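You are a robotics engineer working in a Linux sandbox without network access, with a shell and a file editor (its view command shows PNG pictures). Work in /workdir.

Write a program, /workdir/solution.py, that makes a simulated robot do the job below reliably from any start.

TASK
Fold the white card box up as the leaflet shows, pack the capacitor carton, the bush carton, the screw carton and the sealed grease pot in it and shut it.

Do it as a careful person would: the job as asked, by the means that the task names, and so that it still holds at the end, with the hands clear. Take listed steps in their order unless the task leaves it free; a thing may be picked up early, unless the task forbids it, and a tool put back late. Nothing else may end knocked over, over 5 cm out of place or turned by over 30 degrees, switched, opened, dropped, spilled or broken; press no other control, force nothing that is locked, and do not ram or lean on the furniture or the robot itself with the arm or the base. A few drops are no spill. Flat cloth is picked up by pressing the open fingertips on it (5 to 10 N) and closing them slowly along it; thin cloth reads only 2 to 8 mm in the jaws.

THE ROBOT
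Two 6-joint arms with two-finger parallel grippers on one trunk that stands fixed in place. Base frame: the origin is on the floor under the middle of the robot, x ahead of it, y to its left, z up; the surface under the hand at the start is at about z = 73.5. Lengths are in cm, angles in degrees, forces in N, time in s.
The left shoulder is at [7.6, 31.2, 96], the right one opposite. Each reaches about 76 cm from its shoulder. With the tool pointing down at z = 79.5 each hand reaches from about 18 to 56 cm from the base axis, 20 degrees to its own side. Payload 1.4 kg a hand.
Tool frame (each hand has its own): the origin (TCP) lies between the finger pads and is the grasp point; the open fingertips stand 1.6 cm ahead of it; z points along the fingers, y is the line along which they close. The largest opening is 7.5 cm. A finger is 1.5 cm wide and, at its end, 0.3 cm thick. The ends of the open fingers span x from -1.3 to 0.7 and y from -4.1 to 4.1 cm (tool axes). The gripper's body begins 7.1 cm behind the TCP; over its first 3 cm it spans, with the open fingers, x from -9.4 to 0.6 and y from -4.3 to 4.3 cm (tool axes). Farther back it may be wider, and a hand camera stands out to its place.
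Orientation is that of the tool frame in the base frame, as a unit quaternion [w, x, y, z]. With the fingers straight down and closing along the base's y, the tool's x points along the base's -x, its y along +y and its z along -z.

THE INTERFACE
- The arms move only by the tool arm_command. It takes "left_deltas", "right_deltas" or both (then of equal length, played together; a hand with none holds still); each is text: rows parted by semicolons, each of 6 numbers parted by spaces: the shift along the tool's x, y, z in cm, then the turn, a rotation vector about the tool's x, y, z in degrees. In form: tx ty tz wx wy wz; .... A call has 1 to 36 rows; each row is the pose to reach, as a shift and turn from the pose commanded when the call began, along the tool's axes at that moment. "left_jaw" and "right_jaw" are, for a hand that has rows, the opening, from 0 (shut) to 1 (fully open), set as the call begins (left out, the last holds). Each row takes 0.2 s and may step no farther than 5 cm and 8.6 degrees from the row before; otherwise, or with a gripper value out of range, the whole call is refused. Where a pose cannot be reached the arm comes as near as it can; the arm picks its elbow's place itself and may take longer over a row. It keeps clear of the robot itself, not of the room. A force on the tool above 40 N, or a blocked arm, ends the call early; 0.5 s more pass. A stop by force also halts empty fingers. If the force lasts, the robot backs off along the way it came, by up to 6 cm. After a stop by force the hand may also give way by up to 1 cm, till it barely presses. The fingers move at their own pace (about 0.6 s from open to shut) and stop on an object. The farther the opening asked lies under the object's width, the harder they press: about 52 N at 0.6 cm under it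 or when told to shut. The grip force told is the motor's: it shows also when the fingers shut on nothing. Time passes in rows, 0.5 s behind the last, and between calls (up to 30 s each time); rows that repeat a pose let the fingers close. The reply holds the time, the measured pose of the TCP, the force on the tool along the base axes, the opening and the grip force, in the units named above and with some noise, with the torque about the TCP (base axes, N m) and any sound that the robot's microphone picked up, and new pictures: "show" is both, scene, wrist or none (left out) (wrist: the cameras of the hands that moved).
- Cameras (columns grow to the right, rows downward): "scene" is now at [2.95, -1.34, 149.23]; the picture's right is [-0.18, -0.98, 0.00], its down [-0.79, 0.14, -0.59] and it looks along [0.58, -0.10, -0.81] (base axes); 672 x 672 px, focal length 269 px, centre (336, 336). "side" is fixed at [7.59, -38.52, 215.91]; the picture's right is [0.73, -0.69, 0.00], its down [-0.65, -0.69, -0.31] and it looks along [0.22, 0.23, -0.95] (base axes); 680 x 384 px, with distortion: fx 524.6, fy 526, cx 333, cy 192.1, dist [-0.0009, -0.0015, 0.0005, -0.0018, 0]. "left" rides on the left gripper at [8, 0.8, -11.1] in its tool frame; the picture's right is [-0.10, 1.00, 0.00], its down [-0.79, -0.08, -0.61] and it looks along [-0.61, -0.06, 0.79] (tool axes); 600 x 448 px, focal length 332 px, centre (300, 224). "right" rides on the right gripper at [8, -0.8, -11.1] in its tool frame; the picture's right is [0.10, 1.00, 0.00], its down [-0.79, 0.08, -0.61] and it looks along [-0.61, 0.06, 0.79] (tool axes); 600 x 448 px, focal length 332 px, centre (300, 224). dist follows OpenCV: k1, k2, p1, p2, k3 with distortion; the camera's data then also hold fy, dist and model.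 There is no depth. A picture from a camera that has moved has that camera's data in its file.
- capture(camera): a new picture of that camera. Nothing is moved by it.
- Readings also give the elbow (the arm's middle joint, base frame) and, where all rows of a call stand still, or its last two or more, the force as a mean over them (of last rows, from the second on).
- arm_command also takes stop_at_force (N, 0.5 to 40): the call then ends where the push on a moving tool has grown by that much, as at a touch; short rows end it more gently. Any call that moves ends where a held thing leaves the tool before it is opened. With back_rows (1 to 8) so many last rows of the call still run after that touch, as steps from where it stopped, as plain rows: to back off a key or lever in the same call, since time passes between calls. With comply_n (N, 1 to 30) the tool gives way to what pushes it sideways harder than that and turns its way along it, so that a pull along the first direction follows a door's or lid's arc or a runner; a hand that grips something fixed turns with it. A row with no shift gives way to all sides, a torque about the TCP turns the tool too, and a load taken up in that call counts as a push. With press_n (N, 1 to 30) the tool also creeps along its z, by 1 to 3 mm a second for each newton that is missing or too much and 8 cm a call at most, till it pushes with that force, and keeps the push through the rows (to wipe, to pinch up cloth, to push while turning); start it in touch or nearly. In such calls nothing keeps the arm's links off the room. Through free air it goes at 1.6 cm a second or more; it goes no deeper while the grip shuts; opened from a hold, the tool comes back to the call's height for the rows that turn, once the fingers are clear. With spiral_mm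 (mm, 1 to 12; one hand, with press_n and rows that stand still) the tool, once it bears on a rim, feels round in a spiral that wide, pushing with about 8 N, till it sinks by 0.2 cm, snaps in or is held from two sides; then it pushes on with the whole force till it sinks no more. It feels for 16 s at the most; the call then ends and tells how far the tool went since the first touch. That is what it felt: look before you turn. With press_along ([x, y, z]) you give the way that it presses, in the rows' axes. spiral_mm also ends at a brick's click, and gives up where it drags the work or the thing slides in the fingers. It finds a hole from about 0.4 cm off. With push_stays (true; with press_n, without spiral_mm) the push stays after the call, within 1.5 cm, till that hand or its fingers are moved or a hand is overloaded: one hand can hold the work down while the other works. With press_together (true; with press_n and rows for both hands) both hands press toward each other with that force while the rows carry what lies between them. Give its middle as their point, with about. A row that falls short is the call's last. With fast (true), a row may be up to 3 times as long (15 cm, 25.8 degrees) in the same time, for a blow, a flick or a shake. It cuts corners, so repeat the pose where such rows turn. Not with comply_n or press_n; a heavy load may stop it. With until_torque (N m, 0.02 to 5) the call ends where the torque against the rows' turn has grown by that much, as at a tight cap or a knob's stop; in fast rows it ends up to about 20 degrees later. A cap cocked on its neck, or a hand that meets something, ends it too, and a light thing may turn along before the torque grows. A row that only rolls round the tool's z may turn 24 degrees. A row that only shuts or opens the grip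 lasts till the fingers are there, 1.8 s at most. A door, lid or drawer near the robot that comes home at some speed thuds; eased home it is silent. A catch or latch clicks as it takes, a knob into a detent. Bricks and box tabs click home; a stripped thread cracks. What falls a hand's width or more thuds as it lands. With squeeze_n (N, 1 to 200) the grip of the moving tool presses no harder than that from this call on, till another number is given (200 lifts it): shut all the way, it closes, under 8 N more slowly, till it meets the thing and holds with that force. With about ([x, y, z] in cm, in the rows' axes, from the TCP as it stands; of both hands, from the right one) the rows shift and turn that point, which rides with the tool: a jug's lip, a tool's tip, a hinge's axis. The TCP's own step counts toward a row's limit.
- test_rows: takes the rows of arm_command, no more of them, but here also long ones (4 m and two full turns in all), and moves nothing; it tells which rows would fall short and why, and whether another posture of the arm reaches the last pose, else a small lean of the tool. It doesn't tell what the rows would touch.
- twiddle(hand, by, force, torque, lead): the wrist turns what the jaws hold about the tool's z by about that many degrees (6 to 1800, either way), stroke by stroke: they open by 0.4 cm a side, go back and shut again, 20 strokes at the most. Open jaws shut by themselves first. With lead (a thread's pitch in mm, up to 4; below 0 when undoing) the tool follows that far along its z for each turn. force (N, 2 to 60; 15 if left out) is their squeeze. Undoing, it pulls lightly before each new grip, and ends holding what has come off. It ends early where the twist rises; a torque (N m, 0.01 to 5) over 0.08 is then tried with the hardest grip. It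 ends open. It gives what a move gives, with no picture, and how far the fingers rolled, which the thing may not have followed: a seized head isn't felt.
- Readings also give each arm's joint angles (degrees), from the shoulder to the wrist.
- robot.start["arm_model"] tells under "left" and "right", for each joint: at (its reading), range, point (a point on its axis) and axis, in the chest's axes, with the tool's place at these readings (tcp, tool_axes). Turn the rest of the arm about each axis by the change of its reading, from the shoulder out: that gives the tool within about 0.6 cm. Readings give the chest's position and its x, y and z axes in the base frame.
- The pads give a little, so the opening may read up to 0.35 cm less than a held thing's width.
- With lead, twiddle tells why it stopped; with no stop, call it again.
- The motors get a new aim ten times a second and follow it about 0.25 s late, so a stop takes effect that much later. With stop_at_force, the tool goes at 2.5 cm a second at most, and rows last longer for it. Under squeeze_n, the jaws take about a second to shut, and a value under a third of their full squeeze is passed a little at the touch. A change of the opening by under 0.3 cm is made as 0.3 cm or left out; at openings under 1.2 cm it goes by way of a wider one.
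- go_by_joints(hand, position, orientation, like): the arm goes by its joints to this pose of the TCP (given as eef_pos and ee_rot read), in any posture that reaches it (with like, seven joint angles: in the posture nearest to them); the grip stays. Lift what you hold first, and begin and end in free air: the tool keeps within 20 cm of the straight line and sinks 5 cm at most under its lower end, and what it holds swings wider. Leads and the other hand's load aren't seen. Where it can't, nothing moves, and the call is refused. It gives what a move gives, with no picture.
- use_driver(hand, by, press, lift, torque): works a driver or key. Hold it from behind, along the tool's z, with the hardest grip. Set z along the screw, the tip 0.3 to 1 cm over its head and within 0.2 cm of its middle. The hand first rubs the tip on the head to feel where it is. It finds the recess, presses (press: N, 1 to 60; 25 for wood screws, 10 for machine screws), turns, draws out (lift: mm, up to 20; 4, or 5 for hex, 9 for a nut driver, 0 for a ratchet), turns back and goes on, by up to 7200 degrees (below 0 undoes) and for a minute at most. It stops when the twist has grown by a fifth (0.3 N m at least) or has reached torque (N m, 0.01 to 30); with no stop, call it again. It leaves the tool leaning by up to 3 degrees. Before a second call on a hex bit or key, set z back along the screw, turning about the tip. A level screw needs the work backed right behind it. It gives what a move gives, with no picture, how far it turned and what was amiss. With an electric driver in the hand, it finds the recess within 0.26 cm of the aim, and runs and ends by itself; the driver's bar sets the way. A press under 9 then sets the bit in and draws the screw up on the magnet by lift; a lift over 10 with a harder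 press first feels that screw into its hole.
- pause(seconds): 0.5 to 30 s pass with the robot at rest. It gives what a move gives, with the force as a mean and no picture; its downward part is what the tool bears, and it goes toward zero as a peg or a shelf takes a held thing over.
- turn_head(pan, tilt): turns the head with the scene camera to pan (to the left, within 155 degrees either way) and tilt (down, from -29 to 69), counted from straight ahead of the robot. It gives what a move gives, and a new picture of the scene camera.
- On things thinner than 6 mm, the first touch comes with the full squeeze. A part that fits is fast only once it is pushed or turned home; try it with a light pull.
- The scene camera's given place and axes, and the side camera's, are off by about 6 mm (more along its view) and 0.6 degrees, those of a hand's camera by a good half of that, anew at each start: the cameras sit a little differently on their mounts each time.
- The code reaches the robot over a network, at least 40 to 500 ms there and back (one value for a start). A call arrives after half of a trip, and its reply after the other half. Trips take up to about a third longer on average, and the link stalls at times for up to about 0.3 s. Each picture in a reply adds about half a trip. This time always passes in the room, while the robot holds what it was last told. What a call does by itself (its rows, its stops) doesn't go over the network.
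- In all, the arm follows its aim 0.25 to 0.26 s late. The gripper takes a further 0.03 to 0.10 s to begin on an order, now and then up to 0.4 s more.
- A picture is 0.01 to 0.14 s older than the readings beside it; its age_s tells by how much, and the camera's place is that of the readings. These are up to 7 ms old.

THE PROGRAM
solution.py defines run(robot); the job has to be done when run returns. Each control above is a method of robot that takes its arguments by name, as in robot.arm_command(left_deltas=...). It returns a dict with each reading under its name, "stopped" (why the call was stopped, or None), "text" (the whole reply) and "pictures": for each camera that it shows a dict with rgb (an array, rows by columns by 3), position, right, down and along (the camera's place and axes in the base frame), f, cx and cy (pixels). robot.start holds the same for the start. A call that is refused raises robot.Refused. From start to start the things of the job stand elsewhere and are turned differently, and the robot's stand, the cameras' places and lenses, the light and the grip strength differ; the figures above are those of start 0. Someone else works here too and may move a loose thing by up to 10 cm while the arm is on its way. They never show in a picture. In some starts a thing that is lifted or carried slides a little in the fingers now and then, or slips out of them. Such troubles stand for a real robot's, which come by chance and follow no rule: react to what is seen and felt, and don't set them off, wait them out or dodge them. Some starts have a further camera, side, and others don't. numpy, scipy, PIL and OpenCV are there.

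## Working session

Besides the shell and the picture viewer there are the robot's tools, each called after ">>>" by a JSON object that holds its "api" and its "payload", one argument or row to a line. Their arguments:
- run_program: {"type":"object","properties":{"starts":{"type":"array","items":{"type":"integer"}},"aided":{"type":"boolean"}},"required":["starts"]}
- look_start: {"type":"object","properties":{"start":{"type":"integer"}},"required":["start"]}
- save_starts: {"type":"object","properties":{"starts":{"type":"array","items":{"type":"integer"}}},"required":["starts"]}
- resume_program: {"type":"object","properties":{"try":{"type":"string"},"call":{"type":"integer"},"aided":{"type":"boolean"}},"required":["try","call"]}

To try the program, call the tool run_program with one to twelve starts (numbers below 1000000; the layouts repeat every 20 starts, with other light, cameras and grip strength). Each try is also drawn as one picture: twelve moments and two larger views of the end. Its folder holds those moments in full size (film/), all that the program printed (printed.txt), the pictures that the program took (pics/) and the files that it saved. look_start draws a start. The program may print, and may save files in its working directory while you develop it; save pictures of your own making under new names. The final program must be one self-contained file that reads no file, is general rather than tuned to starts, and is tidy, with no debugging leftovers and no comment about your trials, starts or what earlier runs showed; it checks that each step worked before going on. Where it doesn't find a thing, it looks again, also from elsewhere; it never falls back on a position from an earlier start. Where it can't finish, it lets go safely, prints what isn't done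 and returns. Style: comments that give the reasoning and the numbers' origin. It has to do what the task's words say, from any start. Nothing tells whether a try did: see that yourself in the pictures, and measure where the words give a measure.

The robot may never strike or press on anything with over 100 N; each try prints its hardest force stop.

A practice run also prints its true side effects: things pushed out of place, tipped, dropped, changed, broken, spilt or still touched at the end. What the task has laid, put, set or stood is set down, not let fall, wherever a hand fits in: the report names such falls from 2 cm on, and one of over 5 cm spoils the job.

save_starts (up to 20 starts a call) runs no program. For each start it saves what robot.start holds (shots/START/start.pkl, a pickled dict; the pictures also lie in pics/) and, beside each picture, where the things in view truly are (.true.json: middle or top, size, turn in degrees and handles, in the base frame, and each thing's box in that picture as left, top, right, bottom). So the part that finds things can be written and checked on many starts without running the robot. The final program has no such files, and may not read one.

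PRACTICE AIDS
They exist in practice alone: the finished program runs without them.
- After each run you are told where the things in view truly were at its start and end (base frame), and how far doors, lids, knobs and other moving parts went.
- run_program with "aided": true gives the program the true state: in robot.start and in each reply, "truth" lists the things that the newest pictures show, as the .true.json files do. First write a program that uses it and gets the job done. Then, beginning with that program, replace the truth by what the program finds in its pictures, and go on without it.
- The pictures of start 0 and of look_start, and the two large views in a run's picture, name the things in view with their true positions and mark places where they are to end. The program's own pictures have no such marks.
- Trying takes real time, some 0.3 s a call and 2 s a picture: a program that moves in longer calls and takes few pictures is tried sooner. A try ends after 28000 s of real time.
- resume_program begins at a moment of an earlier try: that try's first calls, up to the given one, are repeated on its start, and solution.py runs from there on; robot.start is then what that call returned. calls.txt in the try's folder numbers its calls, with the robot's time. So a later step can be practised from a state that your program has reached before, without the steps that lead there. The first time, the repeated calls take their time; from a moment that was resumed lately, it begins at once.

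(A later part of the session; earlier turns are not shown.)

```bash
cd /workdir && cat src/g_pinch.py src/h_ears.py src/i_front.py
```

```text
# ---------------------------------------------------------------------------------------------------------------------
# Creasing a panel that lies on the table
# ---------------------------------------------------------------------------------------------------------------------

LEAN = 36                                                   # degrees: the most that the wrist can lean at every crease
PRESS = 22                                                  # N on the inner fingertip: its friction holds the card in place


def spring_back(peak):
    """The angle at which a crease rests after it was bent to peak. It is elastic up to 15 degrees and keeps 60 % of the rest."""
    return max(0, .6 * (peak - 15))


class Pinch:
    """Folds a panel with one hand. The inner fingertip presses the card down beside the crease, and the outer finger
    pushes the panel's edge toward it, while the hand leans over and the jaws shut. As the jaws span only 7.5 cm,
    the panel is raised in several strokes, each with the inner finger farther from the crease."""

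    def __init__(self, cell, hand, name):
        self.cell, self.hand, self.name = cell, hand, name
        self.crease, self.out, self.length = CREASES[name]
        self.axis = np.cross(self.out, Z)
        self.inside, self.sink = 2, 0                       # the inner finger's distance from the crease; the height's correction
        options = []
        for side in (1, -1):
            for slant in range(-20, 31, 5):                 # along the crease the hand is free to lean as the joints like it
                self.R = frame(-Z - side * np.tan(np.radians(slant)) * self.axis, side * self.axis)
                options.append((min(self.room(), 20) - .3 * abs(slant - 10), self.R))
        self.R = max(options, key=lambda option: option[0])[1]
        print(cell.n, 'pinch', name, 'room %.0f' % max(o[0] for o in options)) #D

    def room(self):
        return min(self.cell.margin(self.hand, self.pose(lean, gap, PRESS)) for lean, gap in ((0, OPEN), (LEAN, 6), (LEAN, 2)))

    def has_drifted(self):
        """Each stroke shifts the card by up to 1 cm, which may take the crease out of reach or off the table."""
        return self.room() < 4 or self.cell.world(Pose(self.crease, self.R))[0][0] < self.cell.table.edge

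    def pose(self, lean, gap, press=0, height=0):
        """The hand's pose about the inner fingertip, which is 0.3 cm thick."""
        at = self.crease - self.out * (self.inside + .3) + Z * (height - self.sink * press / PRESS)
        Q = rot(self.axis, lean)
        return Pose(at + Q @ self.out * (gap / 2 + .3), Q @ self.R, -press * (Z + .25 * self.out), at)

    def move(self, *poses, **options):
        done = self.cell.move(self.hand, *poses, **options)
        if 'force' in (self.cell.last['stopped'] or ''):
            self.sink -= 10 * CM_PER_N
        return done

    def share(self):
        """From the wrist's torque: 0 with all of the load on the inner finger, 1 with all of it on the outer one."""
        cell, hand = self.cell, self.hand
        torque = cell.box()[1].T @ V(*cell.last[hand + '_wrist_torque']) @ self.axis
        return .5 + 100 * torque / max(cell.force(hand)[2], 8) / cell.gap(hand)

    def shortfall(self):
        """On the way down the joints' friction adds about 5 N to the reading."""
        return PRESS + 5 - self.cell.force(self.hand)[2]

    def press(self, gap):
        self.sink = 0
        self.move(*[self.pose(0, gap, 0, 1.5)] * 2, gap=gap)
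        self.move(self.pose(0, gap, 5), self.pose(0, gap, PRESS), step=.6)
        for _ in range(4):
            if abs(self.shortfall()) < 3:
                break
            self.sink += np.clip(self.shortfall() * CM_PER_N, -.4, .4)
            self.move(self.pose(0, gap, PRESS))

    def release(self, lean, peak):
        """Lets the panel come back slowly, and ends where the camera sees its edge from the side."""
        way = [self.pose(lean, gap, 8) for gap in np.linspace(self.cell.gap(self.hand), OPEN, 4)]
        way += [self.pose(lean, OPEN, 0, 3.5), self.pose(0, OPEN, 0, 7)]
        if not 25 < spring_back(peak) < 60:
            way.append(Pose(self.crease - 8 * self.out + 7 * Z, self.R))
        self.move(*way, gap=OPEN)

    def first_stroke(self, squeeze):
        """A flat panel offers only its cut edge, T high. With both fingertips down, the outer one on the table, the jaws
        take hold of that edge, and leaning the hand lifts it."""
        self.inside = 1.0
        gap, level = min(self.inside + self.length + .7, OPEN), 0
        self.press(gap)
        for _ in range(5):
            if self.share() > .35 or self.shortfall() < -7:
                break
            level -= .9
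            self.move(self.pose(level, gap, PRESS))
        print(self.cell.n, 'level %.1f share %.2f short %.0f sink %.2f' % (level, self.share(), self.shortfall(), self.sink)) #D
        self.sink += min(self.shortfall() + 3, 0) * CM_PER_N
        self.inside, gap = self.inside - .4, gap - .7       # both fingers slide in as the jaws shut
        self.move(*[self.pose(level, gap, PRESS)] * 4, gap=gap - 1.3, squeeze_n=squeeze)
        gap = self.cell.gap(self.hand)
        self.move(self.pose(level + LEAN / 2, gap - .1, PRESS), self.pose(level + LEAN + 2, gap - .4, PRESS), swing=5)
        self.release(LEAN, LEAN)
        return LEAN

    def path(self, angle, rise):
        """Lean and gap with the panel at that angle and its edge so far up the outer finger. Past 90 + LEAN degrees
        it is the outer fingertip that bears on the panel."""
        if angle >= 90 + LEAN:
            return LEAN, (self.inside * sin(angle) + T / 2 * (1 + cos(angle))) / sin(angle - LEAN)
        edge = V(self.inside + self.length * cos(angle) + T / 2 * sin(angle), self.length * sin(angle) - T / 2 * (1 + cos(angle)))
        reach = np.linalg.norm(edge)
        return np.degrees(np.arctan2(edge[1], edge[0]) - np.arcsin(min(1, rise / reach))), np.sqrt(max(reach ** 2 - rise ** 2, 0))

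    def stroke(self, goal):
        """Folds a raised panel as far toward the goal as the lean allows, and returns that angle."""
        start, length = self.cell.fold(self.name), self.length
        self.inside = min(OPEN - (.8 if start < 50 else 1.1) - length * cos(start), length + .5)
        rise = min(length * sin(start) - T, length - self.inside * sin(LEAN))
        end = start                                         # past 130 degrees the panel has to pass the inner finger
        while end < goal and self.path(end + 2, rise)[0] < LEAN + 1.5 and (end < 130 or self.inside > length - 1):
            end += 2
        lean, gap = self.path(start, rise)
        self.press(OPEN)
        self.move(*[self.pose(lean, gap, PRESS)] * 3, gap=gap - .5, squeeze_n=15)
        upright = min(end, 90 + LEAN)
        angles = np.r_[np.linspace(start, upright, int((upright - start) / 25) + 2), np.arange(end, 128, -8)[::-1]]
        for a, b in zip(angles, angles[1:]):
            way = [self.path(angle, rise) for angle in np.linspace(a, b, 4)[1:]]
            lean, gap = way[-1]
            if b > 128:
                self.sink += np.clip(self.shortfall() * .025, -.2, .25)
            slack, squeeze = (.5, 15) if b < 110 else (.3, 25)     # the jaws lead, so that the edge stays on the finger
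            if not self.move(*[self.pose(*step, PRESS) for step in way], gap=gap - slack, squeeze_n=squeeze):
                end = b
                break
        self.release(lean, end)
        return end


def pinch_up(cell, name, enough, goal, spot, hand='right'):
    """Bends a panel toward the goal, stroke by stroke, till it is seen to rest at enough degrees."""
    crease, out, length = CREASES[name]
    outside = [(crease + out * (length + 2) + np.cross(out, Z) * aside)[:2] for aside in (-4, 0, 4)]
    pinch, squeeze = None, 20
    for stroke in range(12):
        if cell.fold(name) >= enough:
            return
        if pinch is None or pinch.has_drifted():
            place(cell, spot, outside, [(crease + 2 * out)[:2]], slack=1 if pinch else 1.5)
            pinch = Pinch(cell, hand, name)
            approach(cell, hand, lambda: pinch.pose(0, OPEN, 0, 7), height=9, gap=OPEN)
        else:
            cell.travel(hand, pinch.pose(0, OPEN, 0, 7), height=7, gap=OPEN)
        angle = cell.fold(name)
        if angle < 7:
            peak, squeeze = pinch.first_stroke(squeeze), min(squeeze + 4, 28)
        else:
            peak = pinch.stroke(goal)
        if name == 'inner':                                 # the two creases beside it take up some of the bend
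            peak -= 10
            cell.expect('top', 2, 2)
            cell.expect('front', 0, 1)
        if not cell.measure(hand, name, max(angle, spring_back(peak))):
            relocate(cell, hand)
    raise Trouble('the %s panel does not stay up' % name)


# ---------------------------------------------------------------------------------------------------------------------
# Leaflet steps 2 and 3: side walls and ears
# ---------------------------------------------------------------------------------------------------------------------

FOLDING_PLACE = V(42, -20, 180)                             # here the right hand reaches all ears and wings, and the left the front


def fold_side_walls(cell):
    """A wall has to be bent to about 160 degrees to rest nearly upright. The first one also becomes the handle by which
    the card is turned, for the near wall is within the wrist's reach only with the card turned to about 165 degrees."""
    park(cell, 'left')
    calibrate(cell, 'right')
    if not cell.calibrated['left'] and not is_standing(cell):   # the flat card gives the fingertips a white ground
        place(cell, FOLDING_PLACE)
        park(cell, 'right')
        calibrate(cell, 'left')
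        park(cell, 'left')
    for wall, spot in (('far', FOLDING_PLACE), ('near', V(44, -18, 165))):
        if cell.fold(wall) < 75:
            pinch_up(cell, wall, 82, 162, spot)


def pin(cell, hand, pose, force):
    """Holds the card down on the table with the shut fingers."""
    approach(cell, hand, lambda: Pose(pose.tip + 8 * Z, pose.R), gap=0)
    cell.move(hand, Pose(pose.tip + 2.5 * Z, pose.R))
    press(cell, hand, pose, force)
    print(cell.n, 'pin', hand, cell.force(hand), cell.pose(hand).tip) #D


def unpin(cell, hand, pose):
    cell.move(hand, Pose(pose.tip, pose.R, -Z * 4), Pose(pose.tip + Z * 2, pose.R), step=.8)


def fold_ear(cell, wall, end, hand='right'):
    """One finger sweeps the ear round from outside. Then the jaws take ear and wall between them and squeeze the ear
    to about 160 degrees, from where it springs back to a right angle."""
    name = wall + ' ' + end
    out, along = CREASES[wall][1], (-Y if end == 'front' else Y)
    gap, slant, first = (4, .36, -24) if end == 'front' else (6, 0, -38)   # in front, the other hand leaves less room
    R = frame(-Z + slant * along, -along)

    def pose(finger, angle, radius, height, hinge=9.4):
        """The inner (1) or outer (-1) fingertip at that angle and radius from the ear's crease."""
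        tip = (out * (hinge - radius * sin(angle) - finger * gap / 2) + Z * height
               + along * (8.33 + radius * cos(angle) + slant * max(3.5 - height, 0)))
        at, Q = cell.world(Pose(tip, R))
        return cell.local(at, eased(hand, at, Q))

    cell.travel(hand, pose(1, first, 5.4, 7.5), height=8, gap=gap, squeeze_n=15)
    cell.loosen(.2, .5)
    cell.look(hand)
    if cell.fold(name) < 45:
        cell.move(hand, pose(1, first, 5.4, 1.1), *[pose(1, angle, 4.6 - angle / 200, 1.1) for angle in np.linspace(0, 105, 10)],
                  pose(1, 90, 4.4, 1.5), pose(1, 50, 4.6, 2), pose(1, 40, 4.8, 7.5), step=1.5)
    gap = 6
    last = pose(-1, 135, 4, 2.6, 9.15)
    cell.move(hand, pose(-1, 18, 4.6, 7.5, 9.7), *[pose(-1, angle, 4.2, 2.6, 9.7) for angle in range(18, 110, 18)], last, gap=gap, step=2)
    cell.move(hand, *[last] * 5, gap=1.4 if end == 'front' else 1.1)
    cell.move(hand, *[last] * 4, pose(-1, 135, 4, 5.5, 9.15), pose(-1, 100, 3, 8, 9.15), gap=gap)
    cell.expect(wall, cell.fold(wall), 4)
    cell.expect(name, 88, 8)


def fold_ears(cell):
    """The left hand holds the card down, at the end away from the ears that the right one works on."""
    holds = {'back': Pose(V(2, -7.2, T), frame(-Z + .5 * Y, X)), 'front': Pose(V(3, -18, T), frame(-Z + .9 * Y, X))}
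    park(cell, 'left')
    place(cell, FOLDING_PLACE, [(1.5, -22.5)])
    for attempt in range(3):
        todo = {end: [wall for wall in ('near', 'far') if cell.fold(wall + ' ' + end) < 80] for end in holds}
        if not any(todo.values()):
            return
        for end in filter(todo.get, holds):
            cell.travel('right', cell.upright('right', V(0, 16, 10)), height=10)
            pin(cell, 'left', holds[end], 20)
            for wall in todo[end]:
                fold_ear(cell, wall, end)
            cell.travel('right', cell.upright('right', V(0, 16, 10)), height=10)
            unpin(cell, 'left', holds[end])
        park(cell, 'left')
        for end in holds:
            for wall in todo[end]:
                cell.measure('right', wall + ' ' + end, cell.fold(wall + ' ' + end))
    if min(cell.fold(name) for name in HINGES if name.endswith((' front', ' back'))) < 70:
        raise Trouble('an ear does not stay in')


# ---------------------------------------------------------------------------------------------------------------------
# Leaflet steps 4 to 6: the front wall is rolled over the ears
# ---------------------------------------------------------------------------------------------------------------------

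FLOOR_PIN = Pose(V(3.3, 2, T), frame(-Z - .42 * Y, X))      # leans back from the left hand, its flare clear of the back ears


def square_wall(cell, wall, hand='right'):
    """A crease rests anywhere within 3.5 degrees of its set, so a wall that was last pushed upright stays 7 degrees steeper.
    That matters: under 78 degrees, the ear's corner jams the inner wall."""
    k = max(range(6), key=lambda k: min(cell.margin(hand, wall_grip(cell, hand, wall, angle=91)[k]), 15) - 3 * (k % 3 > 0))
    above, grip = wall_grip(cell, hand, wall, 4.5, 86)[k], wall_grip(cell, hand, wall, angle=91)[k]
    approach(cell, hand, lambda: above, height=9, gap=4, squeeze_n=15)
    cell.move(hand, grip, step=1.5)
    cell.move(hand, *[grip] * 4, gap=0)
    cell.move(hand, *[grip] * 4, above, gap=3.5, step=1.5)
    cell.loosen(.3, 1)
    cell.expect(wall, 83, 3)


def strip(front, top, inner, along):
    """The point so far down the inner wall, on its outer face, with the three creases at these angles."""
    point = V(0, -8.65, T / 2)
    for length, angle in ((5.32, front), (.67, front + top), (along, front + top + inner)):
        point = point + length * V(0, -cos(angle), sin(angle))
    return point - T / 2 * V(0, sin(angle), cos(angle))


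def leaning(lead, lean, gap=0):
    """The leading finger's tip at a point, the hand leaning out of the box."""
    return Pose(lead + 2 * X - V(0, cos(lean), sin(lean)) * gap / 2, rot(X, lean) @ frame(-Z - .5 * X, X))


def say(cell, t, hand='left'): #D
    cell.picture(hand); p = cell.pose(hand); y = p.R[:, 1] * np.sign(p.R[1, 1]) #D
    print(cell.n, t, 'lead', (p.tip + y * cell.gap(hand) / 2)[1:], 'g', cell.gap(hand), cell.force(hand).round(), ' '.join('%s %.0f' % (short(n), cell.true.get(n, -1)) for n in ('front', 'top', 'inner', 'near', 'far', 'near front', 'far front'))) #D
    cell.keep() #D


def raise_front(cell, hand='left'):
    """Takes the hooked inner wall and lifts the front wall by it, so that it rests high enough for a finger to get under it."""
    def holding(front, slope, along=2.2):
        return leaning(strip(front, 3, slope - front - 3, along) + T / 2 * V(0, sin(slope), cos(slope)), 90 - slope)

    cell.travel(hand, holding(0, cell.fold('inner'), 8), gap=2.4, squeeze_n=30)
    cell.loosen(.2, .5)
    cell.look(hand)
    say(cell, 'hover') #D
    hook, push = cell.fold('inner'), V(0, 0, 3)
    cell.move(hand, holding(0, hook, 6.5), holding(0, hook), step=1.5)
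    cell.move(hand, *[holding(0, hook)] * 5, gap=0)
    for front in (12, 24, 36, 48, 58, 66, 73, 73):
        push = cell.follow(hand, holding(front, min(hook + front, 88)), push)
    say(cell, 'up') #D
    cell.move(hand, holding(58, 88), *[holding(36, 85)] * 3, step=1)
    cell.move(hand, *[holding(36, 85)] * 3, holding(36, 85, 8), gap=3)
    cell.settle(hand)
    cell.expect('front', 36, 6)
    say(cell, 'let go') #D


def roll_front(cell, hand='left'):
    """The leading finger pushes the inner wall over the ears and down inside, while the other one keeps the front wall up.
    The front wall must stay short of upright till the inner wall is past the ears, or it would push them flat."""
    push = V(0, 1, 0)

    def go(pose, gap=None, tries=3):
        nonlocal push
        for _ in range(tries):
            push = cell.follow(hand, pose, push, gap)
            if np.linalg.norm((cell.pose(hand).tip - pose.tip)[1:]) < .25:
                break

    cell.move(hand, leaning(V(0, -18, 11), 30, 5.3), *[leaning(V(0, -16.5, 6.8), 40, 5.3)] * 2, gap=5.3, squeeze_n=30)
    for creases, lean in (((38, 4, 54), 40), ((52, 6, 62), 40), ((64, 7, 68), 33), ((72, 7, 73), 25)):
        go(leaning(strip(*creases, 3.6), lean, 5.3), tries=2)
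    say(cell, 'roll') #D
    for front, top, hook, lean, play in ((74, 8, 90, 16, .6), (75, 9, 102, 9, .4), (76, 10, 114, 4, .4),
                                         (80, 10, 126, 2, .3), (85, 12, 138, 0, .1), (88, 25, 152, 0, .1)):
        lead = strip(front, top, hook - top, min(hook / 24, 4.3))
        gap = ((lead[1] + 8.65) * sin(front) + (lead[2] - T / 2) * cos(front) + T / 2) / sin(front + lean) + play
        go(leaning(lead, lean, gap), gap)
        say(cell, '%d %d %s' % (front, hook, push.round())) #D
        if cell.force(hand)[2] > 30:
            raise Trouble('the inner wall jams on an ear')
    last = leaning(V(0, -7.85, 2), 0, .95)
    for _ in range(3):
        cell.move(hand, *[last] * 4, gap=0, squeeze_n=40)
        if cell.gap(hand) < 1.1:                            # front wall, ear and inner wall together are 0.95 cm thick
            break
    say(cell, 'shut') #D
    cell.move(hand, *[last] * 4, gap=1.25)
    cell.settle(hand)
    cell.move(hand, last, last)


def press_home(cell):
    """The right hand presses the wall's top down with the level flare of its fingers. The left one holds the walls
    together, and eases and squeezes in turn so that the two tabs slip into their slots. Tells whether both clicked."""
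    hold = leaning(V(0, -7.85, 1.3), 0, .95)
    ridge = Pose(V(-6, -9.2, 5.8), frame(-Z - .75 * Y - .1 * X, -Y))
    for name, angle in (('front', 90), ('top', 80), ('inner', 180), ('near', 89), ('far', 89), ('near front', 90), ('far front', 90)):
        cell.expect(name, angle, 1)
    cell.move('left', hold, hold, step=.5)
    unpin(cell, 'right', FLOOR_PIN)
    cell.move('right', Pose(FLOOR_PIN.tip + 8 * Z, FLOOR_PIN.R), Pose(V(-6, 3, 10), frame(-Z - .5 * Y - .1 * X, X - Y)),
              Pose(V(-6, 1, 10), ridge.R), Pose(ridge.tip + 2 * Z, ridge.R))
    cell.settle('right')
    cell.move('right', ridge, step=.7)
    for attempt in range(8):
        cell.move('left', *[hold] * 4, gap=0, squeeze_n=(10, 14, 8, 20)[attempt % 4])
        ridge = press(cell, 'right', ridge, min(27 + 2 * attempt, 32))
        say(cell, 'pressed %d %s %s' % (cell.clicks, cell.pose('right').tip, cell.force('right').round())) #D
        cell.move('left', *[hold] * 4, gap=1.3, squeeze_n=30)
        say(cell, 'eased %d' % cell.clicks) #D
        if cell.clicks >= 2:
            break
    cell.move('right', Pose(ridge.tip, ridge.R, -4 * Z), Pose(ridge.tip + 3 * Z, ridge.R), Pose(ridge.tip + V(1, 12, 6), ridge.R))
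    cell.move('left', *[hold] * 3, leaning(V(0, -7.85, 9), 0, .95), gap=4)
    say(cell, 'open') #D
    return cell.clicks >= 2


def fold_front(cell):
    """The inner wall is first creased into a hook on the table. Unhooked, it would be the front wall's crease that gives
    under the push, till the ears are flattened."""
    park(cell, 'left')
    if cell.fold('front') < 25:
        pinch_up(cell, 'inner', 44, 98, FOLDING_PLACE)
    place(cell, FOLDING_PLACE - (1, -1, 0), slack=1.5)
    for wall in ('far', 'near'):
        square_wall(cell, wall)
    pin(cell, 'right', FLOOR_PIN, 22)
    print(cell.n, cell.state()) #D
    if cell.fold('front') < 25:
        raise_front(cell)
    roll_front(cell)
    if not press_home(cell):
        raise Trouble('the tabs did not click')
```

```bash
cd /workdir && cat src/j_pack.py src/m_run.py src/z_dev.py
```

```text
# ---------------------------------------------------------------------------------------------------------------------
# Packing
# ---------------------------------------------------------------------------------------------------------------------

# Size in cm, colour and place in the box. With a = log(R/G) and b = log(G/B), wood, card and the robot all lie in the band
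# |a - b| < 0.2 from (-0.1, -0.1) to (0.4, 0.45), whatever the light; each test is positive only well off that band.
# The places leave 2 cm behind the front wall for the flap and 1.5 cm beside the side walls for the wings.
ITEMS = {'capacitor carton': (V(5.6, 4, 2.2), lambda a, b: np.minimum(-a - b - .35, -b - .15), V(3.9, -2.5, T)),
         'bush carton': (V(4.8, 3.4, 2), lambda a, b: np.minimum(b - a - .35, b - .55), V(4.2, 4.1, T)),
         'screw carton': (V(4.4, 3, 1.8), lambda a, b: np.minimum(a - b - .35, a - .52), V(-4.2, -2.8, T)),
         'sealed grease pot': (V(4, 4, 2.1), lambda a, b: np.minimum(b - a - .27, np.minimum(-a - .06, b)), V(-3.2, 3.2, T))}
BOARD = 1.2                                                 # thickness of the board on which the things lie
BOX_CORNERS = np.array([(x, y, z) for x in (-.5, .5) for y in (-.5, .5) for z in (0, 1)])
POT_LID = np.array([(*(p / 2), z) for p in ROUND for z in (.68, 1)])     # only the pot's lid is green


class Sighting:
    """A thing's foot (base frame), its turn, its size as it lies, and by how many cm its outline missed the model's."""

    def __init__(self, foot, yaw, size, misfit):
        self.foot, self.yaw, self.size, self.misfit = foot, yaw, size, misfit

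    def in_box_frame(self, cell):
        origin, B = cell.box()
        return B.T @ (self.foot - origin), B.T @ rot(Z, self.yaw)


def fit_outline(pic, eye, axes, pixels, shape, size, level):
    """Compares how far a patch of colour reaches in 24 directions with the model's outline, at each turn of the model."""
    reach = (pixels @ ROUND.T).max(0)
    yaws = np.arange(0, 180, 2.)
    models = Rotation.from_euler('z', yaws[:, None], degrees=True).as_matrix() @ (shape * size).T
    middle = (pixels.max(0) + pixels.min(0)) / 2
    for _ in range(4):
        ray = axes @ V(*((middle - pic.c) / pic.f), 1)
        depth = (TABLE + level + size[2] / 2 - eye[2]) / min(ray[2], -.05)
        foot = eye + depth * ray - Z * size[2] / 2
        error = reach - (pic.pixels((models.transpose(0, 2, 1) + foot - eye) @ axes) @ ROUND.T).max(1)
        shift = error @ ROUND * 2 / len(ROUND)
        error -= shift @ ROUND.T
        blur = np.clip(error.mean(1, keepdims=True), -2.5, 0)          # blur eats up to 2.5 pixels off a patch
        misfit = np.sqrt(((error - .85 * blur) ** 2).mean(1)) * depth / pic.f
        best = misfit.argmin()
        middle = middle + shift[best]
    return Sighting(foot, yaws[best], size, misfit[best])


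def spot_item(pic, eye, axes, name, level_at):
    """The patch in a picture that best matches a thing, or None. A carton that has fallen may lie on any face."""
    size, colour, _ = ITEMS[name]
    light = np.log(cv2.GaussianBlur(pic.rgb.astype('f'), (0, 0), 1) + 6)
    mask = (colour(light[..., 0] - light[..., 1], light[..., 1] - light[..., 2]) > 0).astype(np.uint8)
    scale = pic.f / (eye[2] - TABLE)                        # pixels per cm, at most
    mask = cv2.morphologyEx(mask, cv2.MORPH_OPEN, np.ones((3, 3) if scale > 6 else (1, 1)))
    # The white label cuts the colour in two, so parts within 2 cm of each other belong together.
    count, groups, stats, _ = cv2.connectedComponentsWithStats(cv2.dilate(mask, np.ones((int(scale) * 2 + 1,) * 2)))
    shapes = [(POT_LID, size)] if 'pot' in name else [(BOX_CORNERS, size[list(k)]) for k in ((0, 1, 2), (0, 2, 1), (1, 2, 0))]
    found = []
    for group in 1 + np.argsort(-stats[1:, cv2.CC_STAT_AREA])[:4]:
        pixels = cv2.convexHull(np.argwhere(mask & (groups == group))[:, ::-1].astype(np.int32))[:, 0].astype(float)
        level = level_at(fit_outline(pic, eye, axes, pixels, *shapes[0], BOARD / 2).foot)
        fits = [fit_outline(pic, eye, axes, pixels, *shape, level) for shape in shapes]
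        best = min(fits, key=lambda s: s.misfit + .12 * (s is not fits[0]))
        if best.misfit < .8 and 12 < best.foot[0] < 78 and abs(best.foot[1]) < 55:
            found.append(best)
    return min(found, key=lambda s: s.misfit, default=None)


def waist(name):
    """Points on and inside a thing's outline at half its height, for a size of 1."""
    square = np.array([(x, y, .5) for x in (-.5, 0, .5) for y in (-.5, 0, .5)])
    return square / np.c_[np.maximum(2 * np.hypot(*square.T[:2]), 1)[:, None] * (1, 1), np.ones(9)] if 'pot' in name else square


def finger_points(gap):
    """Points on the outside of both fingers and under the camera, from the fingertips, in tool axes."""
    z = np.arange(1.6, -6, -.8)
    flare, thick = (np.interp(-z, [-f[0] for f in FINGER], [f[k] for f in FINGER]) for k in (1, 2))
    points = [np.c_[.7 + (flare - .7) * part, side * (gap / 2 + thick * (1 - .7 * part)), z]
              for side in (-1, 1) for part in np.linspace(0, 1, 7)]
    return np.vstack(points + [[(x, y, -9.5) for x in np.arange(6, 10.1, .8) for y in np.arange(-2.4, 2.5, .8)]]) - TIP


class Packer:
    """Finds the four things with the cameras and sets them into the box with the left hand."""
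    HAND, GRIP_HEIGHT, CARRY_HEIGHT = 'left', .6, 8.5      # fingertips over a thing's foot; over the table, to clear the walls
    SQUEEZE = 8                                             # N: ample for things of under 100 g, and gentle on a carton

    def __init__(self, cell):
        self.cell, self.known, self.missed = cell, {}, []

    def level_at(self, foot):
        """What a thing stands on. Shaded parts of the board are missing from the map, so near it counts as on it."""
        origin, B = self.cell.box()
        if np.all(abs(B.T @ (foot - origin))[:2] < (9, 8.3)):
            return T
        return BOARD if self.cell.table.room_at(foot[:2]) < 7 else 0

    def look(self, camera):
        """Notes all things that a new picture shows, and returns them."""
        pic = self.cell.picture(camera)
        eye, axes = self.cell.camera(camera, pic)
        seen = {name: spot_item(pic, eye, axes, name, self.level_at) for name in ITEMS}
        seen = {name: s for name, s in seen.items() if s}
        for name, s in seen.items():
            # A thing half hidden by a finger or by glare doesn't replace a clearer sighting at the same place.
            old = self.known.get(name)
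            if not old or s.misfit < max(old.misfit, .2) or np.linalg.norm(s.foot - old.foot) > 1 + 2 * s.misfit:
                self.known[name] = s
        print(self.cell.n, camera, self.cell.items(seen)) #D
        return seen

    def look_at(self, point, height, roll=0):
        origin, B = self.cell.box()
        above = B.T @ (V(*point[:2], TABLE + height) - origin)
        self.cell.travel(self.HAND, self.cell.upright(self.HAND, above, roll=roll), height=10, gap=OPEN)
        return self.look(self.HAND)

    def search(self, name):
        """Looks where the thing was last seen, then with the head, then over the table's left half and the box."""
        if name in self.known and name in self.look_at(self.known[name].foot, 10):
            return
        park(self.cell, self.HAND)
        if name in self.look('scene') and name in self.look_at(self.known[name].foot, 10):
            return
        for point, roll in (((45, 18), 0), (self.cell.x[BOX], 0), ((55, 5), 30), ((33, 8), -30), ((50, 35), 0), ((33, 32), 30)):
            if name in self.look_at(point, 22, roll):
                return
        raise Trouble('the %s is nowhere to be seen' % name)

    def clearance(self, points, name):
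        """How far points (box frame) stay from the box's walls and from the other things."""
        low = points[points[:, 2] < 6.2]
        room = [abs((abs(low[:, :2]) - (9.15, 8.4)).max(1)).min() - .45]
        for other, s in self.known.items():
            foot, R = s.in_box_frame(self.cell)
            if other != name:
                room.append((abs((low - foot - Z * s.size[2] / 2) @ R) - s.size / 2).max(1).min())
        return min(room)

    def plan(self, name):
        """The grasp and the pose in the box that leave most room for the fingers and the joints. The thing stays level,
        so the hand has the same slant in both."""
        cell, s = self.cell, self.known[name]
        foot, R = s.in_box_frame(cell)

        def worth(pose, points):
            reach = min(margin(self.HAND, *cell.world(Pose(pose.tip + height * Z, pose.R))) for height in (0, 7))
            room = self.clearance(pose.tip + points @ pose.R.T, name) if reach > -5 else -3
            return min(reach, 12) / 12 + min(room, .9, 4 * room)

        options = {}
        for side in range(0, 360, 30 if 'pot' in name else 90):
            width = s.size[1 if side % 180 == 0 else 0]
            for slant in (5, 15, 22, 29, 36):                # the slant keeps the finger's flare above the walls
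                tilt = frame(-Z - np.tan(np.radians(slant)) * X, X)
                grasp = Pose(foot + Z * self.GRIP_HEIGHT, R @ rot(Z, side) @ tilt)
                tried = sum(np.linalg.norm(turn_between(grasp.R, Q)) < 20 for Q in self.missed)
                value = worth(grasp, finger_points(min(width + 2.4, OPEN))) - .1 * width - .01 * abs(slant - 15) - .8 * tried
                options.setdefault(slant, []).append((value, width, grasp, tilt))
        plans = []
        for value, width, grasp, tilt in [o for some in options.values() for o in sorted(some, key=lambda o: -o[0])[:2]]:
            body = (waist(name) * s.size - Z * self.GRIP_HEIGHT) @ R.T @ grasp.R
            points = np.vstack([finger_points(width + 1.2), body])
            for owner, (_, _, place) in ITEMS.items():
                for yaw in range(-180, 180, 15):
                    drop = Pose(place + Z * (self.GRIP_HEIGHT + .1), rot(Z, yaw) @ tilt)
                    plans.append((value + worth(drop, points) - .6 * (owner != name), width, grasp, drop))
        print('   plan %.2f w%.1f slant %.0f' % (lambda p: (p[0], p[1], np.degrees(np.arccos(-p[2].R[2, 2]))))(max(plans, key=lambda p: p[0])), max(plans, key=lambda p: p[0])[3].tip[:2]) #D
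        return max(plans, key=lambda p: p[0])[1:]

    def pick(self, name, lower):
        """Returns the grasp and where to set the thing down, or None if the jaws didn't get it."""
        cell, hand = self.cell, self.HAND
        self.search(name)
        for last_try in (False, False, False, True):        # till the look from just above bears the plan out
            before = self.known[name]
            width, grasp, drop = self.plan(name)
            gap = min(width + 2.4, OPEN)
            cell.travel(hand, Pose(grasp.tip - 7 * grasp.R[:, 2], grasp.R), height=self.CARRY_HEIGHT, gap=OPEN, squeeze_n=30)
            if name not in self.look(hand):
                return None
            s = self.known[name]
            turned = 0 if 'pot' in name else (s.yaw - before.yaw + 90) % 180 - 90
            same = np.linalg.norm(s.foot - before.foot) < 1.5 and abs(turned) < 12 and np.all(s.size == before.size)
            if last_try or same and s.misfit < .3:
                break
        tip = s.in_box_frame(cell)[0] + Z * self.GRIP_HEIGHT
        grasp = Pose(V(*tip[:2], max(tip[2] - lower, self.GRIP_HEIGHT)), rot(Z, turned) @ grasp.R)
        above = Pose(grasp.tip - 3.5 * grasp.R[:, 2], grasp.R)
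        if cell.move(hand, above, above, gap=gap) and cell.move(hand, grasp, step=1.2):
            cell.move(hand, *[grasp] * 7, gap=0, squeeze_n=self.SQUEEZE)
        print(cell.n, 'grasp', name, width, cell.gap(hand), cell.last[hand + '_gripper_force'], cell.force(hand)) #D
        if abs(cell.gap(hand) + .15 - width) < .5:
            return grasp, drop
        self.missed.append(grasp.R)
        self.release()
        return None

    def release(self):
        cell, here = self.cell, self.cell.pose(self.HAND)
        cell.laden = None
        cell.move(self.HAND, *[here] * 4, gap=cell.gap(self.HAND) + 1.3, squeeze_n=30)
        cell.move(self.HAND, Pose(V(*here.tip[:2], max(here.tip[2], self.CARRY_HEIGHT)), here.R), step=2)
        cell.settle(self.HAND)

    def lower_to(self, pose):
        """Brings the held thing down gently. Tells whether it is still held and near enough to the ground to be let go."""
        cell, hand = self.cell, self.HAND
        if cell.move(hand, Pose(pose.tip + 1.2 * Z, pose.R), step=2, holding=True):
            cell.move(hand, pose, step=.6, holding=True)
        return cell.gap(hand) > 1.2 and cell.pose(hand).tip[2] < pose.tip[2] + 1.3

    def set_down(self, name, grasp, drop):
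        """Carries the thing over the walls and lets go of it on the box's floor; failing that, back where it was."""
        cell, hand = self.cell, self.HAND
        cell.laden, source = hand, cell.world(grasp)
        try:
            approach(cell, hand, lambda: Pose(V(*drop.tip[:2], self.CARRY_HEIGHT), drop.R), height=self.CARRY_HEIGHT, holding=True)
            down = self.lower_to(drop)
        except Trouble as trouble:
            print(cell.n, 'set_down:', trouble) #D
            down = False
        print(cell.n, 'drop', name, down, cell.gap(hand), cell.force(hand), cell.pose(hand).tip - drop.tip) #D
        if down:
            self.known[name] = Sighting(cell.world(Pose(V(*drop.tip[:2], T), drop.R))[0], 0, self.known[name].size, .2)
        elif cell.gap(hand) > 1.2:
            grasp = cell.local(*source)
            cell.travel(hand, Pose(grasp.tip + 4 * Z, grasp.R), height=self.CARRY_HEIGHT)
            self.lower_to(grasp)
        self.release()
        return down

    def is_packed(self, name):
        """Seen on the box's floor, out of the way of the flap and the wings."""
        self.search(name)
        s = self.known[name]
        foot, R = s.in_box_frame(self.cell)
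        return np.all(abs((foot + waist(name) * s.size @ R.T)[:, :2] - (0, .6)) < (8.2, 7.6))

    def pack(self, name):
        """A thing that slipped out is picked up again wherever it lies. Every other try grips lower by the board's
        thickness, in case the thing lies beside the board."""
        self.missed = []
        for attempt in range(7):
            held = self.pick(name, lower=BOARD * (len(self.missed) % 2))
            if held and self.set_down(name, *held) and self.is_packed(name):
                return
        raise Trouble('the %s could not be put into the box' % name)


# ---------------------------------------------------------------------------------------------------------------------
# The job
# ---------------------------------------------------------------------------------------------------------------------

def pack_all(cell):
    """The left hand reaches all of the box's floor only while the box's middle is within 51 cm of that arm's base."""
    park(cell, 'left')
    x = max(39, cell.table.edge + 6.5)
    place(cell, V(x, 30 - np.sqrt(50.8 ** 2 - (x - 6) ** 2), 183))
    park(cell, 'right')
    packer = Packer(cell)
    for name in ITEMS:
        packer.pack(name)


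STEPS = (('finding the card', survey), ('the side walls', fold_side_walls), ('the ears', fold_ears), ('the front wall', fold_front),
         ('creasing the wings and the flap', crease_lid), ('the back wall', raise_back), ('packing', pack_all), ('shutting the lid', shut_box))


def run(robot):
    cell = Cell(robot)
    first = cell.begin() #D
    for done, (name, step) in enumerate(STEPS):
        if done < first: continue #D
        for attempt in range(3):
            try:
                cell.mark(name) #D
                if attempt and done:
                    relocate(cell, 'right')
                step(cell)
                break
            except (Trouble, np.linalg.LinAlgError) as trouble:
                print('%s: %s' % (name, trouble))
                let_go(cell)
                if attempt >= TRIES - 1: return #D
        else:
            print('Not done:', ', '.join(name for name, _ in STEPS[done:]))
            return
    print('The box is folded, packed and shut.')
import pickle, builtins, os, zlib
np.set_printoptions(precision=2, suppress=True, linewidth=200)
_log = open('log.txt', 'w')
def print(*a): builtins.print(*a, file=_log, flush=True)
TRUE = {'left side': 'far', 'right side': 'near', 'left front ear': 'far front', 'left back ear': 'far back', 'right front ear': 'near front', 'right back ear': 'near back',
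        'front wall': 'front', 'wall top': 'top', 'inner wall': 'inner', 'back wall': 'back', 'lid': 'lid', 'left lid wing': 'far wing', 'right lid wing': 'near wing'}
short = lambda n: ''.join(w[0] for w in n.split()) if ' ' in n else n
_Cell = Cell
class Cell(_Cell):
    def __init__(s, robot):
        _Cell.__init__(s, robot); s.n = 0; s.true = {}; s.tbox = None; s.things = {}; s.note(robot.start); s.rec = []
    def note(s, o):
        t = o.get('truth')
        if isinstance(t, dict): t = t.get('things', t)
        for x in t or []:
            n = x['name'].replace('white card box', '').strip(); s.things[n] = x
            if n == '': s.tbox = V(*x['centre'][:2], x['yaw'])
            if 'now' in x: s.true[TRUE.get(n, 'flap' if 'flap' in n else n)] = x['now']
        if 'inner' in [TRUE.get(x['name'].replace('white card box', '').strip()) for x in t or []]: s.true['inner'] += s.true.get('top', 0)
    def call(s, name, **a):
        o = _Cell.call(s, name, **a); s.n += 1; s.note(o)
        extra = [l[:150] for l in o['text'].split('\n') if any(k in l for k in ('reach', 'sound', 'heard', 'click', 'thud'))]
        if extra or o.get('stopped'): print('   !', s.n, (o.get('stopped') or '')[:90], extra)
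        if 'passed its limit' in (o.get('stopped') or '') and 'stop_at_force' not in a:
            s.stops = getattr(s, 'stops', 0) + 1
            if s.stops > getattr(s, 'allow', 1): raise SystemExit
        return o
    def debug(s, pic, scene):
        im = pic.rgb.copy(); im[..., 2][pic.free == 0] = 110; f = find_edges(pic, *scene, 4)
        if f is not None:
            for p, e in zip(f[2], abs(f[4]).min(1)): cv2.circle(im, tuple(int(v) for v in np.round(p)), 1, (0, 255, 0) if e < 1.5 else (255, 0, 0), -1)
        cv2.putText(im, str(s.n), (5, 440), 0, .8, (0, 255, 255), 2)
        cv2.imwrite('v%03d.jpg' % s.n, im[..., ::-1])
    def look(s, hand, fold=None, guesses=(), pic=None):
        pic = pic or s.picture(hand)
        pickle.dump(dict(hand=hand, fold=fold, guesses=guesses, x=s.x, P=s.P, shift=s.shift, true=s.true, tbox=s.tbox, last={k: v for k, v in s.last.items() if k not in ('pictures', 'truth')},
                         pic=dict(rgb=cv2.imencode('.png', pic.rgb)[1], f=pic.f, cx=pic.c[0] + .5, cy=pic.c[1] + .5, position=pic.pos, right=pic.axes[:, 0], down=pic.axes[:, 1], along=pic.axes[:, 2])), open('s%03d.pkl' % s.n, 'wb'))
        p = _Cell.look(s, hand, fold, guesses, pic); s.keep()
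        return p
    def measure(s, hand, fold, *a, **k):
        n = s.n; ok = _Cell.measure(s, hand, fold, *a, **k)
        print(s.n, fold, 'ok' if ok else 'UNSURE', '+%d' % (s.n - n), s.seen[fold], '%.1f' % s.spread(fold), s.state(fold))
        return ok
    def keep(s):
        if s.table: open('table.z', 'wb').write(zlib.compress(pickle.dumps((s.table.edge, np.minimum(s.table.clearance * 10, 60).astype(np.uint8)))))
        pickle.dump((s.x, s.P, s.shift, s.aim), open('k%03d.pkl' % s.n, 'wb'))
    def load(s):
        s.x, s.P, s.shift, s.aim = pickle.loads(KEPT); s.n = RESUME
        if TABLEMAP:
            s.table = TableMap.__new__(TableMap); s.table.edge, c = pickle.loads(zlib.decompress(TABLEMAP)); s.table.clearance = c / 10
    def state(s, only=None):
        out = ['%s %.0f/%s' % (short(n), s.fold(n), '%.0f' % s.true[n] if n in s.true else '?') for n in HINGES if n == only or abs(s.fold(n) - s.true.get(n, s.fold(n))) > 3 or not only and abs(s.fold(n)) > 1.5]
        e = s.x[BOX] - s.tbox if s.tbox is not None else s.x[BOX].copy(); e[2] = (e[2] + 180) % 360 - 180
        return '[%s] boxerr %.1f %.1f %.1f m%d' % (' '.join(out), *e, sum(g for g, _ in s.seen.values()))
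    def items(s, seen):
        out = []
        for n, k in seen.items():
            t = s.things.get(n)
            out.append('%s m%.2f z%.1f%s' % (n[:3], k.misfit, k.foot[2] - TABLE, '' if k.size[2] == ITEMS[n][0][2] else '!') + (' e%.1f,%.1f,%.0f' % (*(k.foot - t['centre'])[:2], 0 if 'pot' in n else (k.yaw - t['yaw'] + 90) % 180 - 90) if t else ' at %s' % k.foot[:2]))
        return ' | '.join(out)
    def from_truth(s):
        s.x[BOX] = s.tbox; s.loosen(.1, .3)
        for n, a in s.true.items():
            if n in HINGES: s.expect(n, a, 1 if abs(a) > 1 else .05)
    def begin(s):
        s.allow = 15
        if 'RESUME' not in globals(): return 0
        s.load(); s.calibrated = dict.fromkeys(HANDS, True)
        return FIRST
    def mark(s, name):
        s.keep(); print('=====', s.n, name, s.state())
TRIES = 2
```

```bash
cd /workdir && cat src/k_lid.py; cat tmp/jo3.py; cat log.sh r.sh
```

```text
# ---------------------------------------------------------------------------------------------------------------------
# Leaflet steps 7 to 9: back wall, wings, flap and lid
# ---------------------------------------------------------------------------------------------------------------------

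def heading(angle):
    """The direction in which a panel of the lid's chain points when the creases before it add up to that angle."""
    return V(0, cos(angle), sin(angle))


def lid_point(back, lid, along, out=0):
    """The point so far along the lid and so far off its outer face."""
    return V(0, 8.65, T / 2) + 5.25 * heading(back) + along * heading(back + lid) + (out + T / 2) * heading(back + lid - 90)


def front_pose(point, lean=0):
    """The left hand's pose for work on the front wall and the flap: jaws across the wall, leaning out of the box."""
    return Pose(point + 1.5 * X, rot(X, lean) @ frame(-Z - .5 * X, X))


def pushing(back, lid, along=15, clear=0, gap=0):
    """The right hand's leading finger behind the lid. While the lid is flatter than the finger, its side bears on the lid's end."""
    out = .3 + (16.45 - along) * np.tan(np.radians(max(0, 52 - back - lid)))
    return Pose(lid_point(back, lid, along, out + clear) + 1.5 * X + heading(-45) * gap / 2, frame(-Z - Y - .8 * X, X))


def tell(cell, t, cam='scene'): #D
    cell.picture(cam); cell.keep() #D
    print(cell.n, t, 'R', cell.pose('right').tip[1:], cell.force('right').round(), 'L', cell.pose('left').tip[1:], cell.force('left').round(), 'box', (cell.tbox - cell.x[BOX])[:2], #D
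          ' '.join('%s %.0f' % (short(n), cell.true.get(n, -1)) for n in ('back', 'lid', 'flap', 'near wing', 'far wing'))) #D


def crease_lid(cell):
    """Wings and flap are creased while the table still backs the lid. The wings have to rest upright to enter the box.
    The flap is left at about 55 degrees, for it is its spring against the front wall that holds the lid shut."""
    park(cell, 'left')
    for name, enough, goal in (('far wing', 86, 166), ('near wing', 86, 166), ('flap', 45, 108)):
        pinch_up(cell, name, enough, goal, FOLDING_PLACE)


def hold_front(cell):
    """The box weighs far less than it takes to bend its back crease, so the left hand clamps it."""
    approach(cell, 'left', lambda: front_pose(V(0, -8.33, 8)), height=10, gap=3.5, squeeze_n=30)
    grip = front_pose(V(0, -8.33, 2.5))
    cell.move('left', grip, step=1.5)
    cell.move('left', *[grip] * 5, gap=0)
    if not .5 < cell.gap('left') < 1.3:
        raise Trouble('the left hand has missed the front wall')


def lift_lid(cell):
    """Lifts the lid by its flap as far as the arm reaches. It then rests high enough for a finger to get behind it."""
    flap = cell.fold('flap')

    def grip(total, off=0):
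        lid = min(total / 5, 11)                            # the lid's own crease gives a little
        tip = lid_point(total - lid, lid, 16.4, -T / 2) + (1.3 + off) * heading(total + flap) - X
        return Pose(tip, frame(-heading(total + flap) - .35 * X, X))

    cell.travel('right', grip(0, 5.5), gap=3, squeeze_n=15)
    cell.loosen(.2, .5)
    cell.look('right')
    cell.move('right', grip(0), step=1.5)
    cell.move('right', *[grip(0)] * 5, gap=0)
    cell.move('right', *[grip(total) for total in (*range(5, 81, 5), *range(75, 24, -5))])
    cell.move('right', *[grip(25)] * 3, grip(25, 6), gap=4)
    cell.settle('right')
    cell.expect('back', 21, 6)
    cell.expect('lid', 0, 2)


def outside_lid(total):
    """A place behind the lid and beyond the arc of its flap."""
    return Pose(lid_point(total, 0, 21.5, 2) + 1.5 * X, pushing(0, 0).R)


def sweep_lid(cell):
    """Gets behind the lid and pushes it up to 66 degrees. The lid's own crease takes a seventh of the angle."""
    cell.travel('right', cell.upright('right', V(3, 18, 23)), height=23, gap=0)
    cell.expect('back', cell.fold('back'), 6)
    found = cell.look('right', 'back', range(0, 61, 15))
    print(cell.n, 'behind', found, cell.state()) #D
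    total = cell.fold('back') + cell.fold('lid')
    if total < 14:
        raise Trouble('the lid has not come up')
    cell.travel('right', outside_lid(total), height=outside_lid(total).tip[2] + 7)
    cell.move('right', pushing(total, 0, clear=1.2), *[pushing(angle * 6 / 7, angle / 7) for angle in np.linspace(total, 66, 7)], step=2)


def raise_back(cell):
    """Creases the back wall upright. It springs back half way, which leaves the box open for packing."""
    park(cell, 'right')
    hold_front(cell)
    if cell.fold('back') < 14:
        lift_lid(cell)
    sweep_lid(cell)
    way = [pushing(*step) for step in ((66, 9, 14), (74, 9, 11.5), (83, 8, 8.5))]
    cell.move('right', *way, way[-1], step=2)
    tell(cell, 'upright') #D
    cell.move('right', *way[::-1], pushing(56, 5), pushing(45, 0), pushing(40, 0, clear=1.2), outside_lid(40), step=2)
    cell.move('left', *[front_pose(V(0, -8.33, 2.5))] * 3, front_pose(V(0, -8.33, 8)), gap=2.6, step=1.5)
    cell.settle('left')
    cell.expect('back', 29, 5)
    cell.expect('lid', 0, 3)
    tell(cell, 'free') #D


def cornered(lid, behind):
    """The right hand's leading finger on the lid, and its other one so far behind the back wall."""
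    return pushing(90, lid, (5.3 - behind) / sin(lid), gap=OPEN)


def lower_lid(cell):
    """Brings the back wall up and the lid down to 66 degrees, where the push is steep enough for the table's friction
    to hold the box. Till then the left jaws straddle the front wall, leaning out of the flap's way."""
    gap = 1.7

    def straddle(lean, height, off=0):
        return front_pose(V(0, -8.83, height) + heading(lean) * gap / 2 + heading(lean + 90) * off, lean)

    cell.move('right', *[pushing(back, 10, along, gap=OPEN) for back, along in ((66, 14), (70, 13.5), (74, 12.5), (77, 11.5))],
              step=2, gap=OPEN)
    cell.move('left', *[straddle(0, 2.5)] * 2, straddle(0, 4.3), straddle(18, 4.5), straddle(35, 4.6), *[straddle(48, 4.6)] * 2,
              gap=gap, step=1, swing=5)
    tell(cell, 'guide') #D
    cell.move('right', *[pushing(*step, gap=OPEN) for step in ((84, 10, 10.5), (90, 12, 10), (90, 19, 9.3), (90, 26, 8.5), (90, 33, 7.5))],
              *[cornered(lid, 1.2) for lid in (40, 48, 56)], cornered(62, .6), *[cornered(68, -.3)] * 2, step=.8)
    tell(cell, 'cornered') #D
    cell.move('left', straddle(48, 4.6, 2), straddle(48, 4.6, 5), front_pose(V(1.5, -14, 10), 40), front_pose(V(6.5, -13, 11), 25), step=1.5)
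    for name, angle, spread in (('back', 90, 1), ('lid', 64, 6), ('flap', cell.fold('flap'), 4)):
        cell.expect(name, angle, spread)
    cell.loosen(.5, 1.5)
    found = cell.look('left', 'flap')
    print(cell.n, 'seen', found, cell.state(), cell.spread('lid')) #D
    tell(cell, 'seen') #D


def tucking(lid, flap, lean=15, depth=3.0, off=0):
    """One left fingertip on the lid and the other so far down the flap. Gives the pose and the opening."""
    angle = 88 + lid + flap                                 # pushed from the front, the back wall gives 2 degrees
    on_flap = lid_point(88, lid, 16.45, -T / 2) + depth * heading(angle) + T / 2 * heading(angle - 90)
    gap = (lid_point(88, lid, 0) - on_flap) @ heading(lid - 2) / cos(lid - 2 - lean)
    return front_pose(on_flap + gap / 2 * heading(lean) + (.2 + off) * heading(lean + 90), lean), gap


def tuck_flap(cell):
    """The left jaws fork the lid's front edge, turn the flap in and bring it down behind the front wall. The flap needs
    93 degrees to clear the wall and loses its spring beyond 120, so it is aimed between them. The right hand backs the box."""
    lid, flap = cell.fold('lid'), cell.fold('flap')
    above = tucking(lid, flap, off=2.5)[0]
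    cell.move('left', Pose(V(8, -13, above.tip[2] + 1), above.R), Pose(above.tip + Z, above.R), above, gap=5.2)
    cell.move('left', tucking(lid, flap)[0], tucking((lid + 70) / 2, flap + 10)[0], tucking(70, 76)[0], step=.7)
    cell.move('right', *[cornered(68, -.1)] * 2, step=.5)
    tell(cell, 'down') #D
    push, backstop, origin = V(0, 0, 0), cell.world(cell.pose('right'))[0], cell.x[:2].copy()
    for step in ((70, 86), (70, 96), (71, 104), (72, 108, 16), (74, 108, 18, 2.9), (77, 106, 21, 2.6), (80, 100, 24, 2.2)):
        pose, gap = tucking(*step)
        for _ in range(2):
            push = cell.follow('left', pose, push, gap)
            cell.x[:2] = origin + (cell.world(cell.pose('right'))[0] - backstop)[:2]
        tell(cell, 'tuck %s' % (step[:2],), 'left') #D
    cell.move('left', *[on_lid(81)] * 2, gap=OPEN)
    cell.move('left', on_lid(86), *[on_lid(92)] * 2, step=.5)
    tell(cell, 'shut') #D
    cell.move('left', on_lid(92, 1), on_lid(92, 6), step=.7)
    behind = cell.pose('right')
    cell.move('right', Pose(behind.tip + V(0, 3, 3), behind.R), Pose(behind.tip + V(0, 8, 10), behind.R))
    tell(cell, 'off') #D


def on_lid(lid, off=0):
    """The open left hand's inner fingertip on the lid, 3.5 cm from its front edge."""
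    return front_pose(lid_point(88, lid, 13, .2 + off) - heading(15) * OPEN / 2, 15)


def shut_box(cell):
    park(cell, 'right')
    hold_front(cell)
    sweep_lid(cell)
    lower_lid(cell)
    tuck_flap(cell)
    for name, angle in (('back', 89), ('lid', 92), ('flap', 87)):
        cell.expect(name, angle, 3)
    park(cell, 'right')
    cell.travel('left', cell.upright('left', V(6, -12, 14)), gap=OPEN)
    cell.loosen(.5, 1.5)
    print(cell.n, 'final', cell.look('left'), cell.state(), cell.spread('lid')) #D
    park(cell, 'left')
    tell(cell, 'parked') #D
exec(open('/workdir/lib2.py').read()); import pickle
np.set_printoptions(precision=1,suppress=True,linewidth=200,floatmode='fixed')
D=pickle.load(open('/workdir/tmp/poses.pkl','rb'))
for run in ('084_start55',):
    for n,t,R,tt,Rt,g in D[run]['right'][::2]:
        print(n,t-Z*TABLE,arm('right',t,R)[0].round().astype(int),'dt',tt-t,'dR',R@turn_between(R,Rt))
for run in D:
    for h in HANDS:
        if len(D[run][h])>2:
            e=np.array([[*(tt-t),*(R@turn_between(R,Rt))] for n,t,R,tt,Rt,g in D[run][h]]); 
            if h=='right': print(run,h,len(e),e.mean(0),e.std(0))
#!/bin/bash
# log.sh [run prefix]
if [ -n "$1" ]; then D=$(ls -d /workdir/runs/$1* | head -1); else D=$(/workdir/last.sh); fi
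sed -E 's/ [a-z]+=-?0\b//g; s/ boxerr/ e/; s/; the commanded pose.*//; s/stopped in //' $D/log.txt | sed -E "s/hand out of reach, approached as far as the arm can/OOR/; s/the arm would //" | cut -c1-${W:-190} | awk "/^   !/{n++; if(n>3) next; print; next} {n=0; print}"
#!/bin/bash
# r.sh <run prefix> <call> files... : build a solution that resumes with the estimate kept at that call
cd /workdir; D=$(ls -d runs/$1*); N=$2; shift; shift
python3 - <<P
import pickle
import os
open('tmp/kept.py','w').write('KEPT = %r\nRESUME = $N\nTABLEMAP = %r\n' % (open('$D/k%03d.pkl' % $N,'rb').read(), open('$D/table.z','rb').read() if os.path.exists('$D/table.z') else None))
P
./b.sh tmp/kept.py "$@"
```

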